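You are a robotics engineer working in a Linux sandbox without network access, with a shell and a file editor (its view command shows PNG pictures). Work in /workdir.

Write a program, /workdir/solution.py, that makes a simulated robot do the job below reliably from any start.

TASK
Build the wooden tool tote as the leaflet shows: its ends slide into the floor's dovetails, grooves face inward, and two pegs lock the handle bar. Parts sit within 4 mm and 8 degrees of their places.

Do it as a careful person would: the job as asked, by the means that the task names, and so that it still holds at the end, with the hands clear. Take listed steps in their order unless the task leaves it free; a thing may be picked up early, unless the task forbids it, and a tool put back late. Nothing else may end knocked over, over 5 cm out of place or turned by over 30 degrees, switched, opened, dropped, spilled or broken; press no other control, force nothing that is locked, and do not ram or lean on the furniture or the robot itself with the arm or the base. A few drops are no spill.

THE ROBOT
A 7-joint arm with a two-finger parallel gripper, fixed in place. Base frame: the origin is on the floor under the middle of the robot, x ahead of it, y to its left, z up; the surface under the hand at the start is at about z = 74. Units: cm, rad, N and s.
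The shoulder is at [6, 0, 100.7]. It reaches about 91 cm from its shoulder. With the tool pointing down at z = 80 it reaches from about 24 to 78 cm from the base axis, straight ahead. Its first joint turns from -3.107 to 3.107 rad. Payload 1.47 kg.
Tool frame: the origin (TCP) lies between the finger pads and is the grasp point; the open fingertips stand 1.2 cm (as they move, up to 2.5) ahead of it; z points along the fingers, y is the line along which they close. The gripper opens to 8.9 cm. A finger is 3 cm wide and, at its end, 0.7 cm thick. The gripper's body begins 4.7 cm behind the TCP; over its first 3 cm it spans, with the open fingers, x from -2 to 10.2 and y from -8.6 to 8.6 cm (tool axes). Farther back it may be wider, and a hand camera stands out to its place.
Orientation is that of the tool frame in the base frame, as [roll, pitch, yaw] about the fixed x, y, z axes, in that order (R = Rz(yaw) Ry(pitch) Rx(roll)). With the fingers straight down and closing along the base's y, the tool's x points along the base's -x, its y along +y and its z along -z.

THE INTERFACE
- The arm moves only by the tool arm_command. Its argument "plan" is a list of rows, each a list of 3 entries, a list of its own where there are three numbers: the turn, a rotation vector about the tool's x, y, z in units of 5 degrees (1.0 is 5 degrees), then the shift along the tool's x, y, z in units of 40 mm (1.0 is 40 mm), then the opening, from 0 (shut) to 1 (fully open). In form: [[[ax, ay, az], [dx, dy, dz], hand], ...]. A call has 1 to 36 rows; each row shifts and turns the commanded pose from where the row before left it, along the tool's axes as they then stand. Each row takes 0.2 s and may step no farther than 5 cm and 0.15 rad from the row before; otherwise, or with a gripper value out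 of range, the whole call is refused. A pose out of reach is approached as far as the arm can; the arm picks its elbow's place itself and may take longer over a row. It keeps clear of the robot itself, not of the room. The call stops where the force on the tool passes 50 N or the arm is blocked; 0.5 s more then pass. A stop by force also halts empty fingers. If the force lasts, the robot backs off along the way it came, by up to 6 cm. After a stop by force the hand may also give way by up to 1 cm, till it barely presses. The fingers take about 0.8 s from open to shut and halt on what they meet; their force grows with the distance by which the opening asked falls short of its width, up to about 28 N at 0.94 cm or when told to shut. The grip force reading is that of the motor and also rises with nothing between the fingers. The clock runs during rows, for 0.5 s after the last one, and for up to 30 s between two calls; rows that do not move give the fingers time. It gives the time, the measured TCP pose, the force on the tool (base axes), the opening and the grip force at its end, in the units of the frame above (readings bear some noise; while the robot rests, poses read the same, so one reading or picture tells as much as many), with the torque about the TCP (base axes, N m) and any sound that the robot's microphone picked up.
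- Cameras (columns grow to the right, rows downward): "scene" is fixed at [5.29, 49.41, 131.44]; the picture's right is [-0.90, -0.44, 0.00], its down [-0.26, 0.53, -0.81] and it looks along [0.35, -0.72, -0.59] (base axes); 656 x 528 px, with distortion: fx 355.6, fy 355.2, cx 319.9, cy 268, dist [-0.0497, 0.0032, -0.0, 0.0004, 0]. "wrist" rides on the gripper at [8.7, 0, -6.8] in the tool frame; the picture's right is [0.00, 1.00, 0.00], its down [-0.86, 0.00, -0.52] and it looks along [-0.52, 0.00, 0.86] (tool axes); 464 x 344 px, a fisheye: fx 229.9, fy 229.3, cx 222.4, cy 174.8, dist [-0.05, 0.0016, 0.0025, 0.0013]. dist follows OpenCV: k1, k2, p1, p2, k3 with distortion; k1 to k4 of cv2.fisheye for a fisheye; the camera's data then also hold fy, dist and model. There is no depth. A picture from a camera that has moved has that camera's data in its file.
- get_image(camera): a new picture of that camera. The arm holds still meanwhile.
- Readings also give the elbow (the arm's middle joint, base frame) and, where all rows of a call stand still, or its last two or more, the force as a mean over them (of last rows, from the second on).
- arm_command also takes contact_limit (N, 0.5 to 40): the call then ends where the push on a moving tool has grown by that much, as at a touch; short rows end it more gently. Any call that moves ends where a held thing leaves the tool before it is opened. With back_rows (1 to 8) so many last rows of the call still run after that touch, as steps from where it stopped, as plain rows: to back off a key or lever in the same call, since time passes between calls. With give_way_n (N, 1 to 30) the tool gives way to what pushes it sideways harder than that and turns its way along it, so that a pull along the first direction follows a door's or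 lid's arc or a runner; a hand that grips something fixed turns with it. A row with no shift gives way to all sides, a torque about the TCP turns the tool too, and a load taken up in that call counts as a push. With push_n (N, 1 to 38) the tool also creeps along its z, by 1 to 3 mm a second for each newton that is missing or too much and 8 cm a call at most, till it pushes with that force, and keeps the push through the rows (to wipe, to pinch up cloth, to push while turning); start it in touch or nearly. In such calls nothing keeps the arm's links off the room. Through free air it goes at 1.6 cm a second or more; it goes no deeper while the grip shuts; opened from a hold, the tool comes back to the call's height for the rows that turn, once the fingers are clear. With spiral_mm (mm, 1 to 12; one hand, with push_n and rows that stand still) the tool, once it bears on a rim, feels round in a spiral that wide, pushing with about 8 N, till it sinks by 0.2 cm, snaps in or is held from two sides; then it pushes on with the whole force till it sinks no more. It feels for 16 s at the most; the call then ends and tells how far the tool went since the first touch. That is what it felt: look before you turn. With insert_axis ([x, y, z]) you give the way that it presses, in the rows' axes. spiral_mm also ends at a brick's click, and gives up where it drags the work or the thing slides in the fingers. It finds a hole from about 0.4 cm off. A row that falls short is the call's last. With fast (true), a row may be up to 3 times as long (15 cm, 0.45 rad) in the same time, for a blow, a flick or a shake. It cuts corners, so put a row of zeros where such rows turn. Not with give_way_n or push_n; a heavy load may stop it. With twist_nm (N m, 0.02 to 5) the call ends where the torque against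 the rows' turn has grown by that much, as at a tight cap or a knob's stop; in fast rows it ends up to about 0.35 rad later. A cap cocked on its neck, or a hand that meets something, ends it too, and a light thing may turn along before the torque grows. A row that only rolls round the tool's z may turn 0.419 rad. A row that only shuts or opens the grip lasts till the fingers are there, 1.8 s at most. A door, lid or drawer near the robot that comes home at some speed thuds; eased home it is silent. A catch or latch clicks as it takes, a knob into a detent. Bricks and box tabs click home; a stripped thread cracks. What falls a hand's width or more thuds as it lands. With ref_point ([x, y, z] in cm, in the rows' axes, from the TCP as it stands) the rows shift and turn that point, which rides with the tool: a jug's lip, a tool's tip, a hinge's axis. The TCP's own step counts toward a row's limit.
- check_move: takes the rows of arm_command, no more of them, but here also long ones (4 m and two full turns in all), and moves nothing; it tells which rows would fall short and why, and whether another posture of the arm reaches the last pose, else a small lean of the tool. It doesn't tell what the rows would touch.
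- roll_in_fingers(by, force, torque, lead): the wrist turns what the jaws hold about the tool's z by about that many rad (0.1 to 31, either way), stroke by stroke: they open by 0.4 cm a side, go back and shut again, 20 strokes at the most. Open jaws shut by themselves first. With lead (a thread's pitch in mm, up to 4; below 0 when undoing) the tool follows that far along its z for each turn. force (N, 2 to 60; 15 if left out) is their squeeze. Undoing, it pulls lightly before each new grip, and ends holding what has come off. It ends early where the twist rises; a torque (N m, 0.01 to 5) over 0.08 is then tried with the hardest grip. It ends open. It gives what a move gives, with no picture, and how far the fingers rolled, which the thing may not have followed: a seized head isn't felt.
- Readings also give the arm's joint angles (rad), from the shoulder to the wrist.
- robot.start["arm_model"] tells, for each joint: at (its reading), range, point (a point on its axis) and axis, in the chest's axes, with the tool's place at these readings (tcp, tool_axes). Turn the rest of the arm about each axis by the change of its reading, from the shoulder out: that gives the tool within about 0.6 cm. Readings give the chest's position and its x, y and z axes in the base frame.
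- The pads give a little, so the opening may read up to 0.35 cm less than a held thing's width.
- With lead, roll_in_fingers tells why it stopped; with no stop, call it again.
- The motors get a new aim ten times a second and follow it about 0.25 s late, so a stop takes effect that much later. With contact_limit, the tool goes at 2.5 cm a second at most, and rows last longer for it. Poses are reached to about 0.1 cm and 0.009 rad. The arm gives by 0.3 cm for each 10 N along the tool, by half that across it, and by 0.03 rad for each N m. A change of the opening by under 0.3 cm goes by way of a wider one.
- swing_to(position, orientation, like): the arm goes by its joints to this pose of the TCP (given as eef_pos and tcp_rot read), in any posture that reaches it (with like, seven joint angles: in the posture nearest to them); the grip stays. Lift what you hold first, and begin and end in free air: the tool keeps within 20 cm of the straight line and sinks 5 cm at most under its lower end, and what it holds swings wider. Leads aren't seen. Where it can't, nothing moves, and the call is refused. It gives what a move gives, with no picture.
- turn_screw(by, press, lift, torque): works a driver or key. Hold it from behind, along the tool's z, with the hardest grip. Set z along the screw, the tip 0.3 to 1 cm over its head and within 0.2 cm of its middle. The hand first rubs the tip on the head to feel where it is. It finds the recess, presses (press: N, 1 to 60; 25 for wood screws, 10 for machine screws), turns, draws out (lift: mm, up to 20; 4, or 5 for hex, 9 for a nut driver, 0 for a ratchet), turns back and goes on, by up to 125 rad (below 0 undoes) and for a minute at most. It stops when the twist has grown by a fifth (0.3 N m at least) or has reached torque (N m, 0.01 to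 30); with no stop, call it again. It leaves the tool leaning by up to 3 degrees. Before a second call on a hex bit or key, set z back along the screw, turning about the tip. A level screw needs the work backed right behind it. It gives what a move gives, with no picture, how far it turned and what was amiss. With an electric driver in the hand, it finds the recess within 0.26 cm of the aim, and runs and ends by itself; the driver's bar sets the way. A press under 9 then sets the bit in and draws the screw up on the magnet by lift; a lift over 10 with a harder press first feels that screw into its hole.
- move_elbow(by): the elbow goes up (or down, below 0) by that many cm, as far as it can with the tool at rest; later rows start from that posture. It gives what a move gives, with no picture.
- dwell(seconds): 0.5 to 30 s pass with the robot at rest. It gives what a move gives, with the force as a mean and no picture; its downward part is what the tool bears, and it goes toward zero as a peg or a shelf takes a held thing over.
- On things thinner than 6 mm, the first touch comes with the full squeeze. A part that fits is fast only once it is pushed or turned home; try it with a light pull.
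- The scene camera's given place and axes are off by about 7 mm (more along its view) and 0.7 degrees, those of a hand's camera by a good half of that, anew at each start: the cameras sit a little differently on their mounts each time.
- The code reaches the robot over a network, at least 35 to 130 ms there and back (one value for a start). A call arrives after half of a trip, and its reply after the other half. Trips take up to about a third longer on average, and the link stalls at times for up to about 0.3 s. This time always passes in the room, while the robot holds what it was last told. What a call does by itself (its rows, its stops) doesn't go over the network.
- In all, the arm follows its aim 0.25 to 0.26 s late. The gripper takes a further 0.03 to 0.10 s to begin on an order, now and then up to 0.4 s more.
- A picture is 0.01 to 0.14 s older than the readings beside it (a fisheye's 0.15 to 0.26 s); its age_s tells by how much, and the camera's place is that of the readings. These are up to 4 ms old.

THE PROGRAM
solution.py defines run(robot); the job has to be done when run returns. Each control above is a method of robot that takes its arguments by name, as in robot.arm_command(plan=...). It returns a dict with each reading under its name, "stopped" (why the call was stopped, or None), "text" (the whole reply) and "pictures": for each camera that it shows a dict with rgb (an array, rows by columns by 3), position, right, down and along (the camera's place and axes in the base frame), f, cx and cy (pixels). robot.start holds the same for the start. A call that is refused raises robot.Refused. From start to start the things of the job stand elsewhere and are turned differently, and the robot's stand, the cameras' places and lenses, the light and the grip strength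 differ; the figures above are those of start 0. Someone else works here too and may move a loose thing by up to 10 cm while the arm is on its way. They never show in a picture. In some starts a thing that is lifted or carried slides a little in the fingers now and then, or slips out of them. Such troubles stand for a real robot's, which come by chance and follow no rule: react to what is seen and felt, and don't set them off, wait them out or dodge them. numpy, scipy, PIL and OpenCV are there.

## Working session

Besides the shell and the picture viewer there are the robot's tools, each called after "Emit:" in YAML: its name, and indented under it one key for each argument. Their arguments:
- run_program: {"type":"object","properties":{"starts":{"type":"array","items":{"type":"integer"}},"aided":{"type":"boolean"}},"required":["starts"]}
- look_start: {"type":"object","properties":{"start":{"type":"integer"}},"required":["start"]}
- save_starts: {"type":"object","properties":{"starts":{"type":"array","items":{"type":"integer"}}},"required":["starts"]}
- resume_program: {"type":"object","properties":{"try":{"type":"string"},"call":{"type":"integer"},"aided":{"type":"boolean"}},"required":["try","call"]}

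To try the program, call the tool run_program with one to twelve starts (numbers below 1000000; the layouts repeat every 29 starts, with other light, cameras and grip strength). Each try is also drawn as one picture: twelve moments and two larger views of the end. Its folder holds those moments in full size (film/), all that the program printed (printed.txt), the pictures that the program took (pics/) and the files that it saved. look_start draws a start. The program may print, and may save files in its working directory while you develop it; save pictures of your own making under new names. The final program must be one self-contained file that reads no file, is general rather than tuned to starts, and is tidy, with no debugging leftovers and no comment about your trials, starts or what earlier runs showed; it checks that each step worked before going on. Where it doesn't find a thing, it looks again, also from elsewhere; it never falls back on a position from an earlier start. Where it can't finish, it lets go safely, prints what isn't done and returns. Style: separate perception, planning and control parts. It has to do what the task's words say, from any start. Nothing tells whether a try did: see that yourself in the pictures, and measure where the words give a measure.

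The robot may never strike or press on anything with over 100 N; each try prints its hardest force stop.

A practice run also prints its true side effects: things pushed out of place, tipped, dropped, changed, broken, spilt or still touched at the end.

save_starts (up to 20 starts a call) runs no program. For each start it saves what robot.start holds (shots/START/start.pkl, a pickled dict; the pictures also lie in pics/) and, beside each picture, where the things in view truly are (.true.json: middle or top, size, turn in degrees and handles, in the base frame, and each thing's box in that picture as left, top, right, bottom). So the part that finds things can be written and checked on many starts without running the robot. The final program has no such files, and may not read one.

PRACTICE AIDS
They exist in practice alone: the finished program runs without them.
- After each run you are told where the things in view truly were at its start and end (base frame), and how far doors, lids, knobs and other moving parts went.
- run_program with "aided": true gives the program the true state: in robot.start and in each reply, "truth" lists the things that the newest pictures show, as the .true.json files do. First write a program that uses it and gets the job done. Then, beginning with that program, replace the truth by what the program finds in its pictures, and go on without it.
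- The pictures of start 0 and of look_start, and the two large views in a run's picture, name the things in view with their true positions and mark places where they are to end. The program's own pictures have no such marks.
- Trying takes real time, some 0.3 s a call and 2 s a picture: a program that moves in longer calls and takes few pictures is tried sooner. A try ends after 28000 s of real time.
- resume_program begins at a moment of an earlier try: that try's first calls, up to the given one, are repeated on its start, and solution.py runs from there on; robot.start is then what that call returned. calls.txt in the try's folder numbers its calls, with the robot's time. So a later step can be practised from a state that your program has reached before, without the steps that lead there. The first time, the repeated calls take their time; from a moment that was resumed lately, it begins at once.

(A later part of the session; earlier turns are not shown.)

```bash
cd /workdir && cat src/2_perception.py
```

```text
# ======================================================================================
# Perception
# ======================================================================================

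class Frame:
    """A pose given in a parent frame, and the shape that stands there, if any."""

    def __init__(self, T, parent=None, shape=None, name=""):
        self.T, self.parent, self.shape, self.name = T, parent, shape, name

    def chain(self):
        return (self.parent.chain() if self.parent else []) + [self]

    def world(self):
        return self.parent.world() @ self.T if self.parent else self.T

    def attach(self, parent):
        self.T, self.parent = inverse(parent.world()) @ self.world(), parent


class Camera(Frame):
    """A camera's frame, and by how many pixels its bright patches spread into dark ones."""
    spread = 0.0


def camera_pose(picture):
    U, _, V = np.linalg.svd(np.array([picture["right"], picture["down"], picture["along"]]).T)
    return pose(picture["position"], U @ V)


class View:
    """One picture, with the frame of its camera and the hand as it then stood."""

    def __init__(self, picture, camera, tool, opening):
        self.camera, self.tool = camera, tool
        self.focal = np.array([picture["f"], picture["fy"]])
        self.centre = np.array([picture["cx"], picture["cy"]])
        self.dist = np.array(picture["dist"], float)
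        self.fisheye = picture["model"] == "fisheye"
        self.hand = hand_shape(round(opening, 1), with_camera=not self.fisheye)
        self.rgb = picture["rgb"].astype(np.float32)
        self.tone = 16 * np.sqrt(self.rgb + 4)
        self.size = np.array(self.rgb.shape[1::-1])
        self.woodness = self._woodness()

    def _woodness(self):
        """From 0 for grey, blue or green to 1 for the colours of wood."""
        red, green, blue = cv2.split(np.log(cv2.GaussianBlur(self.rgb, (0, 0), 0.8) + 6))
        warm, rosy = red - blue, red - green
        grey = (np.abs(warm) < 0.3) & (green > 3.6) & (green < 5.4)
        warm, rosy = warm - np.median(warm[grey]), rosy - np.median(rosy[grey])
        return np.clip((warm - 0.12) / 0.15, 0, 1) * np.clip(rosy / 0.06, 0, 1)

    def pixels(self, q):
        """Projects points given in the camera's frame."""
        k, r = self.dist, np.hypot(q[..., 0], q[..., 1]) + 1e-9
        if self.fisheye:
            t = np.minimum(np.arctan2(r, q[..., 2]), 1.5)
            bent = t * np.polyval([k[3], k[2], k[1], k[0], 1], t * t)
            return q[..., :2] * (bent / r)[..., None] * self.focal + self.centre
        z = np.maximum(q[..., 2], 0.5 * r)
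        x, y = q[..., 0] / z, q[..., 1] / z
        r2 = x * x + y * y
        gain = np.polyval([k[4], k[1], k[0], 1], r2)
        return np.stack([x * gain + 2 * k[2] * x * y + k[3] * (r2 + 2 * x * x),
                         y * gain + 2 * k[3] * x * y + k[2] * (r2 + 2 * y * y)], -1) * self.focal + self.centre

    def project(self, points):
        return self.pixels(apply(inverse(self.camera.world()), points))

    def covers(self, uv):
        inside = np.all((uv > 4) & (uv < self.size - 5), axis=-1)
        return inside & (np.linalg.norm(uv - self.centre, axis=-1) < 0.95 * self.focal[0]) if self.fisheye else inside

    def sample(self, image, uv):
        """The image at pixel positions, given as an array of rows, columns and 2."""
        return cv2.remap(image, uv.astype(np.float32), None, cv2.INTER_CUBIC, borderMode=cv2.BORDER_REPLICATE)

    def nearest(self, image, uv):
        at = np.clip(np.rint(uv).astype(int), 0, self.size - 1)
        return image[at[..., 1], at[..., 0]]


class Edges:
    """The edge points of one body that a view should show, and where it does show them."""

    def __init__(self, view, body, index):
        self.view, self.body = view, body
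        self.points = body.shape.points[index]
        T = body.world()
        self.uv = view.project(apply(T, self.points))
        step = view.project(apply(T, self.points + body.shape.steps[index])) - self.uv
        self.along = unit(step)
        self.normal = self.along[:, ::-1] * (1, -1)
        self.weight = np.minimum(np.linalg.norm(step, axis=1) / 5, 1)
        self.seen = self.uv
        self.found = np.zeros(len(index), bool)

    def search(self, reach):
        """Finds the strongest step in colour across each edge, within so many pixels."""
        s = np.arange(-reach - 1, reach + 1.01, 0.5)
        line = self.uv[:, None] + s[:, None] * self.normal[:, None]
        profile = sum(self.view.sample(self.view.tone, line + o * self.along[:, None]) for o in (-1.3, 0, 1.3)) / 3
        change = profile[:, 2:] - profile[:, :-2]
        grey = change.mean(2, keepdims=True)
        g = np.linalg.norm(grey + 2 * (change - grey), axis=2)
        peaks = g[:, 1:-1] * (g[:, 1:-1] >= np.maximum(g[:, 2:], g[:, :-2]))
        i = (np.sqrt(peaks) * np.exp(-0.5 * (s[2:-2] / reach) ** 2)).argmax(1)
        rows = np.arange(len(g))
        a, b, c = g[rows, i], g[rows, i + 1], g[rows, i + 2]
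        offset = s[i + 2] + np.clip(0.25 * (a - c) / np.minimum(a - 2 * b + c, -1e-6), -0.5, 0.5)
        light = (profile ** 2).mean(2)
        after, before = light[rows, np.minimum(i + 6, len(s) - 1)], light[rows, np.maximum(i - 2, 0)]
        self.contrast = (after - before) / (after + before)
        self.seen = self.uv + (offset + self.view.camera.spread * self.contrast)[:, None] * self.normal
        self.found = peaks[rows, i] > 5
        self.strength = np.minimum(peaks[rows, i] / 15, 1)

    def misses(self):
        return ((self.view.project(apply(self.body.world(), self.points)) - self.seen) * self.normal).sum(1)

    def slopes(self, frame):
        """How the misses change with a small motion of the frame, in its own axes."""
        sign = (frame in self.body.chain()) - (frame in self.view.camera.chain())
        if not sign:
            return None
        F = frame.world()
        p = apply(self.body.world(), self.points)
        ahead = self.view.project(p[None] + 1e-3 * F[:3, :3].T[:, None]) - self.view.project(p)
        g = 1e3 * (ahead * self.normal).sum(2).T
        return sign * np.c_[g, np.cross(apply(inverse(F), p), g)]


class World:
    """What is known of the board, the parts and the cameras, and the means to match it with pictures."""

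    def __init__(self):
        self.kit = Frame(shift(z=TABLE_Z + BOARD_THICKNESS))
        self.tool = Frame(pose())
        self.grip = Frame(pose(), self.tool, name="grip")
        self.wrist_camera = Camera(CAMERA_MOUNT, self.tool)
        self.scene_camera = None
        self.board = Frame(pose(), self.kit, BOARD, "board")
        self.fittings = Frame(pose(), self.kit, FITTINGS, "fittings")
        self.floor = Frame(pose(), self.kit, FLOOR, "floor")
        self.parts = {name: Frame(T, self.kit, shape, name) for name, (shape, T) in RACKS.items()}
        self.missing = set()

    def bodies(self):
        return [b for b in (self.board, self.fittings, self.floor, *self.parts.values()) if b not in self.missing]

    def clearance(self, shape, T, ignore=()):
        """About how far a shape at a pose in the base frame stays from the table and the known bodies."""
        least = apply(T, shape.corners)[:, 2].min() - (self.kit.T[2, 3] - BOARD_THICKNESS)
        for body in self.bodies():
            if body not in ignore:
                there = inverse(body.world()) @ T
                least = min(least, body.shape.least_distance(apply(there, shape.points), least),
                            shape.least_distance(apply(inverse(there), body.shape.points), least))
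        return least

    def view(self, picture, tool, opening):
        if picture["model"] != "fisheye":
            self.scene_camera = self.scene_camera or Camera(camera_pose(picture))
            return View(picture, self.scene_camera, tool, opening)
        finer_axes = camera_pose(picture)[:3, :3] @ CAMERA_MOUNT[:3, :3].T
        return View(picture, self.wrist_camera, pose(tool[:3, 3], finer_axes), opening)

    def in_sight(self, view, points, blockers):
        """Which points, given in the base frame, the view shows."""
        self.tool.T = view.tool
        eye = view.camera.world()[:3, 3]
        index = np.flatnonzero(view.covers(view.project(points)))
        for solid, T, grow in [(view.hand, view.tool, 0.12)] + [(b.shape, b.world(), -0.015) for b in blockers]:
            back = inverse(T)
            index = index[~solid.hides(apply(back, points[index]), apply(back, eye), grow)]
        return index

    def edges(self, view, bodies, reach):
        """Looks for the bodies' edges near where they should be."""
        self.tool.T = view.tool
        result = []
        for body in bodies:
            index = self.in_sight(view, apply(body.world(), body.shape.points), self.bodies())
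            if len(index):
                result.append(Edges(view, body, index))
                result[-1].search(reach)
        if result and reach <= 3:
            self._mute_crowded(result)
        return result

    @staticmethod
    def _mute_crowded(edges):
        """Edges that run side by side within a few pixels blur into one."""
        uv, normal = np.vstack([e.uv for e in edges]), np.vstack([e.normal for e in edges])
        i, j = cKDTree(uv).query_pairs(4.0, output_type="ndarray").T
        apart = np.abs(((uv[i] - uv[j]) * normal[i]).sum(1))
        close = (apart > 0.4) & (apart < 2.5) & (np.abs((normal[i] * normal[j]).sum(1)) > 0.9)
        scale = np.ones(len(uv))
        scale[np.r_[i[close], j[close]]] = 0.1
        for e, part in zip(edges, np.split(scale, np.cumsum([len(e.uv) for e in edges])[:-1])):
            e.weight = e.weight * part

    def fit(self, views, free, bodies=None, reaches=(6, 3, 2), expected=None):
        """Moves the free frames till the bodies' edges lie on those in the views.

        free gives each frame's uncertainty about its expected pose: three shifts and three turns in
        its own axes. Returns, for each body in sight, the share of its edges that the views confirm.
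        """
        frames = list(free)
        prior = [(expected or {}).get(f, f.T) for f in frames]
        stiffness = 1 / np.concatenate([free[f] for f in frames]) ** 2
        for reach in reaches:
            matches = [e for view in views for e in self.edges(view, bodies or self.bodies(), reach)]
            rows = [self._equations(e, frames) for e in matches]
            if not rows:
                return {}
            J, miss, weight = (np.concatenate(column) for column in zip(*rows))
            away = np.concatenate([to_vector(inverse(T) @ f.T) for T, f in zip(prior, frames)])
            step = np.zeros(len(away))
            for softness in np.geomspace(reach / 2, reach / 5, 8):
                w = weight / (1 + ((miss + J @ step) / softness) ** 2) / 0.6 ** 2
                step = -np.linalg.solve((J.T * w) @ J + np.diag(stiffness), (J.T * w) @ miss + stiffness * away)
            for f, change in zip(frames, step.reshape(-1, 6)):
                f.T = f.T @ from_vector(change)
        return self._support(matches)

    def _equations(self, edges, frames):
        self.tool.T = edges.view.tool
        slopes = [edges.slopes(f) for f in frames]
        J = np.hstack([np.zeros((len(edges.uv), 6)) if s is None else s for s in slopes])
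        return J, edges.misses(), edges.weight * edges.found * edges.strength

    def _support(self, matches):
        totals = {}
        for e in matches:
            self.tool.T = e.view.tool
            good = e.found & (np.abs(e.misses()) < 1.0)
            totals[e.body] = totals.get(e.body, 0) + np.array([e.weight @ good, e.weight.sum()])
        return {body: good / (total + 2) for body, (good, total) in totals.items()}

    def learn_spread(self, views):
        """Measures how far the camera of these views puts edges to their dark side."""
        matches = [e for view in views for e in self.edges(view, self.bodies(), 2)]
        shifted = total = 0.0
        for e in matches:
            self.tool.T = e.view.tool
            miss = e.misses()
            weight = e.weight * e.found * (np.abs(miss) < 1.2) * e.contrast
            shifted, total = shifted + weight @ miss, total + weight @ e.contrast
        views[0].camera.spread += shifted / (total + 5)

    def guess_kit(self, views):
        """The board's pose that best explains where the views show wood, and how well it does."""
        heights, z = np.arange(0.6, 14, 1.8), self.kit.T[2, 3]

        def lattice(reach):
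            axis = np.arange(-reach, reach + 1.0)
            return np.stack(np.meshgrid(heights, axis, axis, indexing="ij")[::-1], -1)

        cells = lattice(42)
        wooden = [b for b in self.bodies() if b is not self.board and b.shape is not BAR]
        distance = np.min([b.shape.distance(apply(inverse(b.T), cells)) for b in wooden], axis=0)
        wood = distance < 0.3
        bare = (distance > 1.5) & (BOARD.distance(cells) < 1)
        pattern = (wood / wood.sum() - bare / bare.sum()).astype(np.float32)

        room, evidence = lattice(120) + (0, 0, z), 0
        for view in views:
            self.tool.T = view.tool
            uv = view.project(room)
            evidence = evidence + (view.nearest(view.woodness, uv) - 0.3) * view.covers(uv) / len(views)
        evidence = evidence.astype(np.float32)

        def best_at(angle):
            M = cv2.getRotationMatrix2D((42, 42), -float(angle), 1)
            score = sum(cv2.matchTemplate(e, cv2.warpAffine(p, M, p.shape), cv2.TM_CCORR)
                        for e, p in zip(evidence, pattern))
            y, x = np.unravel_index(score.argmax(), score.shape)
            return score[y, x], x - 78.0, y - 78.0, angle

        rough = max(best_at(angle) for angle in range(0, 360, 5))[3]
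        score, x, y, angle = max(best_at(angle) for angle in rough + np.arange(-4, 4.1, 0.5))
        return score, shift(x, y, z) @ turn("z", angle)
```

```bash
cd /workdir && cat src/3_control.py src/4_planning.py src/5_job.py
```

```text
# ======================================================================================
# Control
# ======================================================================================

class Slipped(Trouble):
    """The held part has left the fingers."""


class Arm:
    """Moves the tool along straight legs and keeps track of the pose that it was told to hold.

    A leg is a goal pose and the length of the steps towards it; a step takes 0.2 s.
    """

    def __init__(self, robot):
        self.robot = robot
        self._note(robot.start)
        self.aim = self.tool
        self.hand = min(self.opening / FULL_OPENING, 1.0)
        self.holding = False

    def _note(self, reply):
        self.reply = reply
        self.tool = pose(reply["eef_pos"], Rotation.from_euler("xyz", reply["tcp_rot"]).as_matrix())
        self.opening = reply["width"]
        self.settled = False

    def _aims(self, legs):
        aims = [self.aim]
        for goal, step in legs:
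            start = aims[-1]
            way = to_vector(inverse(start) @ goal)
            count = max(np.linalg.norm(way[:3]) / step, np.linalg.norm(way[3:]) / min(0.14, 0.045 * step), 1)
            aims += [between(start, goal, share) for share in np.linspace(0, 1, int(np.ceil(count)) + 1)[1:]]
        return aims

    def _send(self, aims, **options):
        steps = [to_vector(inverse(a) @ b) for a, b in zip(aims, aims[1:])]
        plan = [[(s[3:] / np.radians(5)).tolist(), (s[:3] / 4).tolist(), self.hand] for s in steps]
        self._note(self.robot.arm_command(plan=plan, **options))
        self.aim = aims[-1]
        self.settled = not self.reply["stopped"] and gap(aims[-2], aims[-1]) < 0.1
        if "push_n" in options:
            self.aim = self.tool
        elif self.reply["stopped"]:
            passed = [between(a, b, share) for a, b in zip(aims, aims[1:]) for share in np.linspace(0, 1, 11)]
            self.aim = min(passed, key=lambda T: gap(T, self.tool))
            if gap(self.aim, self.tool) > 0.4:
                self.aim = self.tool
        if self.holding and self.opening < 0.3:
            self.holding = False
            raise Slipped("it slipped out of the fingers")
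        return not self.reply["stopped"]

    def attempt(self, *legs, **options):
        """Follows the legs; tells whether the tool got to their end."""
        aims = self._aims(legs)
        return all(self._send(aims[i:i + 37], **options) for i in range(0, len(aims) - 1, 36))

    def move(self, *legs, **options):
        if not self.attempt(*legs, **options):
            raise Trouble(f"the arm was stopped ({self.reply['stopped']})")

    def easing(self, goal, start=None, step=2.0):
        """Legs that reach the goal slowly, since the joints then come to rest nearest to their aims."""
        start = self.aim if start is None else start
        far = gap(start, goal)
        legs = [(between(goal, start, rest / far), s) for rest, s in ((1.2, step), (0.3, 0.3)) if far > 1.2 * rest]
        return legs + [(goal, 0.06)]

    def trim(self):
        """Takes up part of the offset between the aim and the tool, which is in free air."""
        self.aim = between(self.aim, self.tool, 0.5)

    def feel_round(self, way, force, width):
        """Bears on a rim along a direction in the base frame and circles till the held part sinks."""
        self.attempt((self.aim, 1), push_n=force, spiral_mm=10 * width, insert_axis=(way @ self.aim[:3, :3]).tolist())

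    def swing(self, goal, joints):
        angles = Rotation.from_matrix(goal[:3, :3]).as_euler("xyz")
        self._note(self.robot.swing_to(position=goal[:3, 3].tolist(), orientation=angles.tolist(), like=joints))
        self.aim = goal if gap(goal, self.tool) < 0.5 else self.tool

    def prepare_opening(self, width):
        """The fingers go to this width during the next move."""
        self.hand, self.holding = float(np.clip(width / FULL_OPENING, 0, 1)), False

    def set_opening(self, width):
        self.prepare_opening(width)
        self.attempt((self.aim, 1))

    def picture(self, camera):
        if not self.settled:
            self._note(self.robot.dwell(seconds=0.5))
            self.settled = True
        return self.robot.get_image(camera=camera)["pictures"][camera]


# ======================================================================================
# Planning
# ======================================================================================

SHOULDER = np.array([6.0, 0.0, 100.7])
CLEAR_Z = 19.5         # at this height over the board the empty hand clears the tote

# Where the parts belong, in the floor's frame and in the leaflet's order.
SEATS = {
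    "first end": shift(SLOT_X, 0, FLOOR_TOP - TAIL_HEIGHT),
    "second end": shift(-SLOT_X, 0, FLOOR_TOP - TAIL_HEIGHT) @ turn("z", 180),
    "first side": shift(0, GROOVE_Y, 0.3) @ turn("z", 180),
    "second side": shift(0, -GROOVE_Y, 0.3),
    "first divider": shift(5.5, 0, FLOOR_TOP),
    "second divider": shift(0, 0, FLOOR_TOP),
    "third divider": shift(-5.5, 0, FLOOR_TOP),
    "handle bar": shift(0, 0, 12.7),
    "first peg": shift(PEG_HOLE_X, 0, 13.7 - PEG_SHANK),
    "second peg": shift(-PEG_HOLE_X, 0, 13.7 - PEG_SHANK),
}

# The parts that take each kind of part, and the height on it at which they first meet.
TAKERS = {SIDE: ("first end", "second end"), DIVIDER: ("first side", "second side"),
          BAR: ("first end", "second end"), PEG: ("handle bar",)}
JOINT_HEIGHT = {SIDE: 7.2, DIVIDER: 5.6, BAR: 0.0, PEG: PEG_SHANK}


def downward(x, y, z, facing=90, lean=0):
    """A tool pose that points down, with the camera towards the heading `facing` and the fingers leaning that way."""
    return shift(x, y, z) @ turn("z", facing) @ turn("x", 180) @ turn("y", lean)


SURVEY_POSES = [downward(0, 0, 25), downward(-20, 0, 21, 90, 20), downward(-10, -2, 19.5, 10),
                downward(4, 0, 9, 0), downward(4, 0, 9, 90, -15), downward(2, 0, 9, 180), downward(22, -2, 19.5)]


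def seat_for(part, world):
    """Where the part belongs in the floor's frame, given how the parts that take it really stand."""
    seat = SEATS[part.name]
    takers = [world.parts[name] for name in TAKERS.get(part.shape, ())]
    if not takers:
        return seat
    joints = []
    for taker in takers:
        there = SEATS[taker.name]
        joint = apply(seat, (0, 0, JOINT_HEIGHT[part.shape]))
        across = np.argmax(np.abs(there[:2, 3]))
        joint[across] = there[across, 3] if len(takers) == 2 else joint[across]
        joints.append((joint, apply(taker.T @ inverse(there), joint)))
    planned, real = np.array(joints).transpose(1, 0, 2)
    span, offsets = planned[-1] - planned[0], real - planned
    yaw = np.cross(span, offsets[-1] - offsets[0])[2] / max(span @ span, 1)
    return shift(*offsets.mean(0)) @ pose(seat[:3, 3], turn("z", np.degrees(yaw))[:3, :3] @ seat[:3, :3])


def ready_joints(goal):
    """A posture with the elbow up for a tool pose that points down."""
    azimuth = np.arctan2(*(goal[:2, 3] - SHOULDER[:2])[::-1])
    roll = (azimuth - np.radians(heading(goal)) + np.pi) % (2 * np.pi) - np.pi
    return [float(azimuth), -0.4, 0.0, 2.1, 0.0, 1.3, float(roll)]


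# ======================================================================================
# The job
# ======================================================================================

# How far a frame may be off, as three shifts and three turns in its own axes.
NUDGED = (0.3, 0.3, 0.03, 0.0005, 0.0005, 0.006)
STANDING = (0.3, 0.3, 0.004, 0.001, 0.001, 0.02)
SEATED = (0.15, 0.15, 0.15, 0.01, 0.01, 0.01)
IN_STOPS = (0.04, 0.04, 0.004, 0.0005, 0.0005, 0.002)
IN_PLAY = (0.06, 0.06, 0.02, 0.003, 0.003, 0.002)
HELD_FAST = (0.04, 0.03, 0.04, 0.002, 0.002, 0.002)
SLID = (0.6, 0.03, 0.6, 0.002, 0.06, 0.002)


class Builder:
    def __init__(self, robot):
        self.robot = robot
        self.arm = Arm(robot)
        self.world = World()
        self.held = None
        self.built = []

    # ---- looking

    def look(self, *cameras):
        return [self.world.view(self.arm.picture(camera), self.arm.tool, self.arm.opening) for camera in cameras]

    def match(self, views, free, reaches=(8, 4, 2, 2)):
        """Matches the board, the tote and the given frames with new pictures."""
        world = self.world
        loose = {world.kit: NUDGED, world.floor: IN_STOPS, **{part: IN_PLAY for part in self.built}, **free}
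        if not all(view.fisheye for view in views):
            loose[world.scene_camera] = (0.05, 0.05, 0.05, 0.001, 0.001, 0.001)
        support = world.fit(views, loose, reaches=reaches, expected={world.floor: pose()})
        world.tool.T = self.arm.tool
        return support

    def check_hold(self):
        """Sees how the held part sits in the fingers and how the tote stands."""
        grip = self.world.grip
        views, before = self.look("wrist", "scene"), grip.T
        self.match(views, {grip: SLID}, (12, 6, 3, 2))
        if gap(before, grip.T) < 0.3:
            grip.T = before
            self.match(views, {grip: HELD_FAST}, (3, 2))

    def survey(self):
        """Finds the board and learns how the cameras sit."""
        world, arm = self.world, self.arm
        scene = world.view(self.robot.start["pictures"]["scene"], arm.tool, arm.opening)
        score, world.kit.T = world.guess_kit([scene])
        world.fit([scene], {world.kit: (2, 2, 1, 0.001, 0.001, 0.04)}, reaches=(10, 6, 3))
        first = self.on_board(SURVEY_POSES[0])
        arm.move((at_height(arm.aim, max(arm.aim[2, 3], first[2, 3] + 8)), 3))
        arm.swing(at_height(first, arm.aim[2, 3]), ready_joints(first))
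        free = {world.kit: (2, 2, 1, 0.002, 0.002, 0.04), world.wrist_camera: (0.5, 0.5, 0.5, 0.01, 0.01, 0.01)}
        expected = {world.kit: shift(*world.kit.T[:3, 3]) @ turn("z", heading(world.kit.T)),
                    world.wrist_camera: CAMERA_MOUNT, world.floor: pose()}
        views = []
        for spot in SURVEY_POSES:
            arm.move((self.on_board(spot), 3.5), *[(self.on_board(spot), 1)] * 2)
            views += self.look("wrist")
            world.fit(views, free, reaches=(14, 8, 4) if len(views) == 1 else (8, 4), expected=expected)
            arm.prepare_opening(3)
        free.update({part: STANDING for part in world.parts.values()})
        free[world.floor] = IN_STOPS
        for _ in range(2):
            world.fit(views, free, reaches=(3, 2), expected=expected)
            world.learn_spread(views)
        views = self.look("scene")
        for reaches in ((10, 6, 3, 2), (2,)):
            world.fit(views, {world.scene_camera: (1, 1, 1, 0.015, 0.015, 0.015)}, reaches=reaches)
            world.learn_spread(views)

    # ---- moving

    def on_board(self, T):
        return self.world.kit.T @ T

    def board_pose(self, T):
        return inverse(self.world.kit.T) @ T

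    def hover(self, goal):
        """Takes the empty hand over everything to a pose given on the board."""
        start = self.board_pose(self.arm.aim)
        way = [at_height(start, max(start[2, 3], CLEAR_Z)), at_height(goal, max(goal[2, 3], CLEAR_Z))]
        if abs(heading(turn("z", -90) @ way[0]) - heading(turn("z", -90) @ way[1])) > 120:
            way.insert(1, downward(*(way[0][:3, 3] + way[1][:3, 3]) / 2))
        self.arm.move(*[(self.on_board(T), 3.5) for T in way + [goal] * 3])

    def tool_for(self, T):
        """The tool's pose that puts the held part at a pose given in the floor's frame."""
        return self.world.floor.world() @ T @ inverse(self.world.grip.T @ self.held.T)

    def place_of(self, part):
        self.world.tool.T = self.arm.tool
        return inverse(self.world.floor.world()) @ part.world()

    def pick(self, part, grip, width, free=STANDING):
        """Grips the part with the tool at `grip` in its frame."""
        world, arm = self.world, self.arm
        arm.prepare_opening(width + 1.3)
        above = shift(z=part.shape.high[2] + 4.0 - grip[2, 3])
        self.hover(above @ self.board_pose(part.world() @ grip))
        support = self.match(self.look("wrist"), {part: free})
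        if support.get(part, 0) < 0.5:
            raise Trouble("it is not where it was")
        goal = part.world() @ grip
        arm.move((above @ goal, 1), (shift(z=0.4) @ goal, 0.5), (goal, 0.1), contact_limit=5)
        arm.set_opening(0)
        if abs(arm.opening - width) > 0.45:
            raise Trouble(f"the fingers closed to {arm.opening:.1f} cm instead of {width:.1f}")
        arm.holding, self.held = True, part
        off = to_vector(inverse(arm.tool) @ part.world() @ grip) * (1, 0, 1, 0, 1, 0)
        world.grip.T, part.T, part.parent = from_vector(off), inverse(grip), world.grip

    def let_go(self, part):
        """Opens the fingers a little and lifts them off the part."""
        arm = self.arm
        self.world.tool.T = arm.tool
        part.attach(self.world.floor)
        self.held = None
        arm.prepare_opening(arm.opening + 1.2)
        clear = at_height(arm.aim, apply(part.world(), part.shape.corners)[:, 2].max() + 4.0)
        arm.move((arm.aim, 1), (clear, 1.2), (clear, 1), (clear, 1))

    def carry(self, *places):
        legs = [(self.tool_for(T), 2.5) for T in places[:-1]]
        self.arm.move(*legs, *self.arm.easing(self.tool_for(places[-1]), legs[-1][0] if legs else None))

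    def lift(self, height):
        T = at_height(self.place_of(self.held), height)
        self.arm.move((shift(z=0.4) @ self.arm.aim, 0.2), (self.tool_for(T), 0.5), contact_limit=8)
        return T

    def feel_to(self, T, step, force):
        return self.arm.attempt((self.tool_for(T), step), contact_limit=force)

    def check_seat(self, part):
        self.match(self.look("wrist", "scene"), {part: SEATED})
        self.built.append(part)
        return to_vector(inverse(SEATS[part.name]) @ part.T)

    def enter(self, rim, way):
        """Takes the held part past the pose where it meets its joint, along a direction in the floor's frame."""
        arm, way = self.arm, np.array(way, float)
        arm.trim()
        legs = [(self.tool_for(shift(*(depth * way)) @ rim), step) for depth, step in ((-0.3, 0.1), (0.5, 0.06))]
        if arm.attempt(*legs, contact_limit=3):
            return
        arm.feel_round(self.world.floor.world()[:3, :3] @ way, 3, 0.3)
        print(arm.reply["text"][:500])

    # ---- the steps

    def fit_end(self, part):
        seat = SEATS[part.name]
        self.pick(part, inverse(self.place_of(part)) @ downward(*apply(self.place_of(part), (0, 0, 11.5))), 1.2)
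        side = -1
        T = self.lift(4.2)
        entry = shift(0, side * 10.7, 0.12) @ seat
        self.carry(shift(x=seat[0, 3] - T[0, 3]) @ T, at_height(entry, 4.2), shift(z=0.5) @ entry)
        self.check_hold()
        self.arm.move(*self.arm.easing(self.tool_for(entry)), contact_limit=4)
        self.enter(shift(0, side * 9.8, 0.12) @ seat, (0, -side, 0))
        self.arm.attempt((self.tool_for(shift(0, side * 0.9, 0.08) @ seat), 0.4),
                         (self.tool_for(shift(0, side * 0.4, 0.05) @ seat), 0.08), contact_limit=6)
        self.match(self.look("wrist"), {self.world.grip: (0.1, 0.03, 0.05, 0.002, 0.005, 0.002)})
        self.arm.trim()
        self.feel_to(shift(z=0.04) @ seat, 0.05, 6)
        self.let_go(part)
        self.check_seat(part)

    def lower_in(self, part, rim):
        self.check_hold()
        seat = seat_for(part, self.world)
        self.enter(shift(z=rim) @ seat, (0, 0, -1))
        if self.place_of(part)[2, 3] > seat[2, 3] + 0.3:
            self.feel_to(shift(z=0.1) @ seat, 0.4, 6)
        self.let_go(part)
        self.check_seat(part)

    def fit_side(self, part):
        seat = seat_for(part, self.world)
        self.pick(part, inverse(self.place_of(part)) @ downward(*(self.place_of(part)[:3, 3] + (-2, 0, 6.6)), 0), 1.0)
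        T = self.lift(3.0)
        lane = np.sign(seat[1, 3]) * 7.0
        self.carry(at_height(T, 9.5), shift(0, lane - T[1, 3]) @ at_height(T, 9.5),
                   shift(0, lane - seat[1, 3]) @ at_height(seat, 9.5), at_height(seat, 8.3))
        self.check_hold()
        seat = seat_for(part, self.world)
        self.arm.trim()
        self.arm.move((self.tool_for(at_height(seat, 7.9)), 0.1), (self.tool_for(at_height(seat, 7.1)), 0.15),
                      *self.arm.easing(self.tool_for(shift(z=5.1) @ seat), self.tool_for(at_height(seat, 7.1)), 0.3), contact_limit=4)
        self.lower_in(part, 4.45)

    def fit_divider(self, part):
        seat = seat_for(part, self.world)
        self.pick(part, downward(0, -3, 6.0, 90, 27), 0.8)
        T = self.lift(2.6)
        self.carry(at_height(T, 7.2), shift(-17, 0, 17), at_height(seat, 17), shift(z=6.5) @ seat)
        self.lower_in(part, 5.7)

    def fit_bar(self, part):
        seat = shift(z=0.15) @ seat_for(part, self.world)
        self.pick(part, downward(3, 0, 2.0, 180), 2.0)
        T = self.lift(4.5)
        self.carry(at_height(T, 12.85), shift(28.5, T[1, 3]) @ seat, shift(28.2) @ seat)
        self.check_hold()
        self.enter(shift(27.2) @ seat, (-1, 0, 0))
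        self.feel_to(shift(12) @ seat, 0.5, 6)
        self.check_hold()
        self.feel_to(shift(11.5, 0, -0.12) @ seat, 0.1, 5)
        self.let_go(part)
        self.pick(part, downward(-4, 0, 1.6, 180), 2.0, (0.3, 0.3, 0.1, 0.01, 0.02, 0.02))
        self.carry(shift(4.9) @ seat)
        self.check_hold()
        self.enter(shift(4.2) @ seat, (-1, 0, 0))
        self.arm.attempt((self.tool_for(shift(0.9) @ seat), 0.4), (self.tool_for(shift(0.4) @ seat), 0.08), contact_limit=6)
        self.check_hold()
        self.feel_to(shift(z=-0.1) @ seat, 0.05, 6)
        self.let_go(part)
        self.check_seat(part)

    def fit_peg(self, part):
        seat = seat_for(part, self.world)
        self.pick(part, downward(0, 0, 4.97 + 2.42 - 1.4, 90), 1.17)
        T = self.lift(3.0)
        self.carry(at_height(T, 6), shift(17, 2, 16.3), at_height(seat, 16.3), shift(z=4) @ seat)
        self.check_hold()
        seat = seat_for(part, self.world)
        self.enter(shift(z=3.2) @ seat, (0, 0, -1))
        self.feel_to(shift(z=1.65) @ seat, 0.15, 3)
        self.let_go(part)
        self.check_seat(part)

    def build(self):
        self.survey()
        steps = {END: self.fit_end, SIDE: self.fit_side, DIVIDER: self.fit_divider, BAR: self.fit_bar, PEG: self.fit_peg}
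        for name in SEATS:
            part = self.world.parts[name]
            steps[part.shape](part)
        self.hover(downward(0, 0, 27))


def run(robot):
    Builder(robot).build()
```

```bash
cd /workdir && cat dev/debug.py dev/mk.sh dev/lg.sh dev/lib.py dev/show.py; ls runs | tail -20
```

```text
# ---- development logging
import pickle, time, traceback, sys
np.set_printoptions(linewidth=200, suppress=True, precision=3)
LOG = []
def _fmt(v): return '[' + ' '.join('%6.2f' % x for x in v[:3]) + ' |' + ' '.join('%4.0f' % (x*1000) for x in v[3:]) + ']'
def _state(w):
    fr = dict(kit=w.kit, grip=w.grip, wc=w.wrist_camera, floor=w.floor, **w.parts)
    if w.scene_camera: fr['sc'] = w.scene_camera
    names = {id(f): k for k, f in fr.items()}; names[id(w.tool)] = 'tool'
    return dict(fr={k: (f.T.copy(), names.get(id(f.parent)), getattr(f, 'spread', 0)) for k, f in fr.items()}, missing=[m.name for m in w.missing])
_B = [None]
KNOWN = ('t', 'eef_pos', 'tcp_rot', 'ft_force', 'moment', 'width', 'finger_force', 'joint angles', 'stopped', 'text', 'pictures', 'elbow', 'chest position', 'chest axes', "joints allow a turn about the tool's z of")
class _Robot:
    def __init__(s, r): s._r = r; s.start = r.start; s.Refused = r.Refused; s.n = 0
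    def __getattr__(s, k):
        f = getattr(s._r, k)
        def g(**kw):
            s.n += 1
            r = f(**kw); b = _B[0]
            if k in ('arm_command', 'swing_to'):
                K = inverse(b.world.kit.T); fo = K[:3, :3] @ np.array(r['ft_force']); mo = K[:3, :3] @ np.array(r['moment'])
                fs = sys._getframe(1); names = []
                while fs and len(names) < 3:
                    if fs.f_code.co_name not in ('_send', 'attempt', 'move', '<genexpr>', 'g', 'h'): names.append(fs.f_code.co_name)
                    fs = fs.f_back
                o = {a: (np.round(v, 2).tolist() if not isinstance(v, bool) else v) for a, v in kw.items() if a not in ('plan', 'like', 'position', 'orientation')}
                A = b.arm.aim
                for row in kw.get('plan', []): A = A @ from_vector(np.r_[np.array(row[1]) * 4, np.array(row[0]) * np.radians(5)])
                Tm = pose(r['eef_pos'], Rotation.from_euler('xyz', r['tcp_rot']).as_matrix())
                e = np.r_[K[:3, :3] @ (Tm[:3, 3] - A[:3, 3]), K[:3, :3] @ to_vector(Tm @ inverse(A))[3:]]
                st = (r['stopped'] or '').replace('the force on the tool changed by as much as was asked', 'TOUCH').split(';')[0]
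                extra = {a: r[a] for a in r if a not in KNOWN}
                print('%3d %5.1f %-22s n%-2d at %s e%s F %s M %s w %.2f %s %s %s' % (s.n, r['t'], '<'.join(names[:2]), len(kw.get('plan', [])), np.round(apply(K, r['eef_pos']), 2), _fmt(e), np.round(fo, 1), np.round(mo, 2), r['width'], ' '.join('%s=%s' % (a[:2], v) for a, v in o.items()), st, extra or ''), np.round(r['joint angles'], 1) if names[0] in ('carry', 'hover') else '')
            return r
        return g
_view = World.view
def _v(self, picture, tool, opening):
    v = _view(self, picture, tool, opening); v.id = len(LOG)
    LOG.append(dict(kind='view', pic=picture, tool=tool, opening=opening, call=getattr(_B[0].robot, 'n', 0))); return v
World.view = _v
_fit = World.fit
def _f(self, views, free, *a, **kw):
    before = _state(self); T0 = {f: f.T for f in free}
    s = _fit(self, views, free, *a, **kw)
    if sys._getframe(1).f_code.co_name in QUIET: return s
    LOG.append(dict(kind='fit', views=[v.id for v in views], before=before, after=_state(self)))
    b = _B[0]; self.tool.T = views[0].tool
    out = ['      fit#%d %s kit%s' % (len(LOG)-1, sys._getframe(2).f_code.co_name, _fmt(to_vector(inverse(T0.get(self.kit, self.kit.T)) @ self.kit.T)))]
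    if self.grip in free: out.append('grip' + _fmt(to_vector(self.grip.T)))
    for p in self.parts.values():
        if (p is b.held) or (p in free and len(views) < 3 and max(free[p]) > 0.07):
            P = inverse(self.floor.world()) @ p.world(); S = SEATS[p.name]
            if gap(P, RACKS[p.name][1]) < gap(P, S): S = RACKS[p.name][1]
            out.append('%s %s s%.2f' % (p.name, _fmt(np.r_[P[:3, 3] - S[:3, 3], to_vector(P @ inverse(S))[3:]]), s.get(p, -1)))
    print(*out, 'floor s%.2f' % s.get(self.floor, -1))
    return s
QUIET = ('_settle', 'search')
World.fit = _f
_run = run
_init = Builder.__init__
def _i(self, robot): _B[0] = self; _init(self, robot)
Builder.__init__ = _i
def run(robot):
    import builtins; out = open('out.txt', 'w'); real = sys.stdout; sys.stdout = out
    t0 = time.process_time()
    try: _run(_Robot(robot))
    except Exception: traceback.print_exc(file=sys.stdout)
    w = _B[0].world
    print('kit', w.kit.T[:3, 3], heading(w.kit.T), 'mount', _fmt(to_vector(inverse(CAMERA_MOUNT) @ w.wrist_camera.T)), 'spread', w.wrist_camera.spread, w.scene_camera.spread, 'cpu', time.process_time() - t0)
    sys.stdout = real; out.close(); print(''.join(l[:160] + '\n' for l in open('out.txt').read().split('\n')[-3:]))
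    pickle.dump(LOG, open('log.pkl', 'wb'))
#!/bin/bash
cd /workdir
if [ "$1" = final ]; then cat src/[0-9]*.py > solution.py; else cat src/[0-9]*.py dev/debug.py $@ > solution.py; fi
python3 -m pyflakes solution.py 2>/dev/null; python3 -c "import ast;ast.parse(open('solution.py').read())"
#!/bin/bash
grep -E "^ *[0-9]+ +[0-9.]+ .* n[0-9]|fit#|^--|^\*\*|went since" /workdir/runs/$1/out.txt | sed -E 's/ +/ /g; s/\[ /[/g; s/ \]/]/g' | cut -c1-${2:-260}
import glob,pickle,time,json
exec(''.join(open(f).read() for f in sorted(glob.glob('/workdir/src/[0-9]*.py'))))
from geo import sheet
np.set_printoptions(linewidth=200,suppress=True,precision=3)
def tool_of(d): return pose(d['eef_pos'],Rotation.from_euler('xyz',d['tcp_rot']).as_matrix())
def overlay(w,view,sc=2,bodies=None,label='',hand=False,crop=None):
    im=cv2.resize(view.rgb[...,::-1].astype(np.uint8),None,fx=sc,fy=sc,interpolation=cv2.INTER_CUBIC)
    for e in w.edges(view,bodies or w.bodies(),2):
        good=e.found&(abs(e.misses())<1)
        for p,g in zip(e.uv,good):
            cv2.circle(im,tuple(int(round(c)) for c in (p+.5)*sc-.5),1 if sc>1.6 else 0,(0,255,0) if g else (0,0,255),-1)
    if hand:
        s=view.hand
        for p in view.project(apply(view.tool,s.points)): cv2.circle(im,tuple(int(round(c)) for c in (p+.5)*sc-.5),0,(255,255,0),-1)
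    if crop: im=im[int(crop[2]*sc):int(crop[3]*sc),int(crop[0]*sc):int(crop[1]*sc)].copy()
    cv2.putText(im,label,(10,25),0,.7,(255,0,255),2)
    return im
def truth_kit(s):
    for t in json.load(open(f'/workdir/shots/{s}/pics/000_scene.true.json'))['things']:
        if t['name']=='tote end' and t['yaw']<0:
            T=shift(*t['centre'][:2],75.2)@turn('z',t['yaw']); return T@shift(20,7)
def restore(w,st):
    fr=dict(kit=w.kit,grip=w.grip,wc=w.wrist_camera,floor=w.floor,tool=w.tool,**w.parts)
    if 'sc' in st['fr']:
        w.scene_camera=w.scene_camera or Camera(pose()); fr['sc']=w.scene_camera
    for k,(T,p,sp) in st['fr'].items():
        fr[k].T=T.copy(); fr[k].parent=fr.get(p)
        if k in('wc','sc'): fr[k].spread=sp
    w.missing={w.parts[m] for m in st['missing']}
def load(run):
    return pickle.load(open(glob.glob(f'/workdir/runs/{int(run):03d}_*/log.pkl')[0],'rb'))
def at_fit(L,i,when='after'):
    w=World(); restore(w,L[i][when])
    return w,[w.view(L[j]['pic'],L[j]['tool'],L[j]['opening']) for j in L[i]['views']]
def grid(ims,n,out='/workdir/dev/sheet.png'):
    H=max(i.shape[0] for i in ims); W=max(i.shape[1] for i in ims)
    ims=[cv2.copyMakeBorder(i,0,H-i.shape[0],0,W-i.shape[1],0) for i in ims]
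    while len(ims)%n: ims.append(0*ims[0])
    cv2.imwrite(out,np.vstack([np.hstack(ims[k:k+n]) for k in range(0,len(ims),n)]))
from lib import *
import sys
L=load(sys.argv[1]); mode=sys.argv[2]; ims=[]
for i in map(int,sys.argv[3].split(',')):
    w,V=at_fit(L,i)
    for v in V[-2:]:
        if ('w' in mode and v.fisheye) or ('s' in mode and not v.fisheye):
            b=[w.board] if 'r' in mode else None
            sc=1.3 if 'm' in mode else 2
            if v.fisheye: ims.append(overlay(w,v,sc,b,label=str(i),hand='h' in mode))
            else:
                w.tool.T=v.tool; c=v.project(v.tool[:3,3][None]+(0,0,-3))[0]; x0=int(np.clip(c[0]-116,0,656-232)); y0=int(np.clip(c[1]-86,0,528-172))
                ims.append(overlay(w,v,2*sc,b,label=str(i),hand='h' in mode,crop=(x0,x0+232,y0,y0+172)))
grid(ims,3 if 'm' in mode else 2)
002_start1
004_start0
005_start0
006_start0
007_start0
008_start0
009_start0
010_start0
011_start0
012_start1
012_start2
012_start4
```

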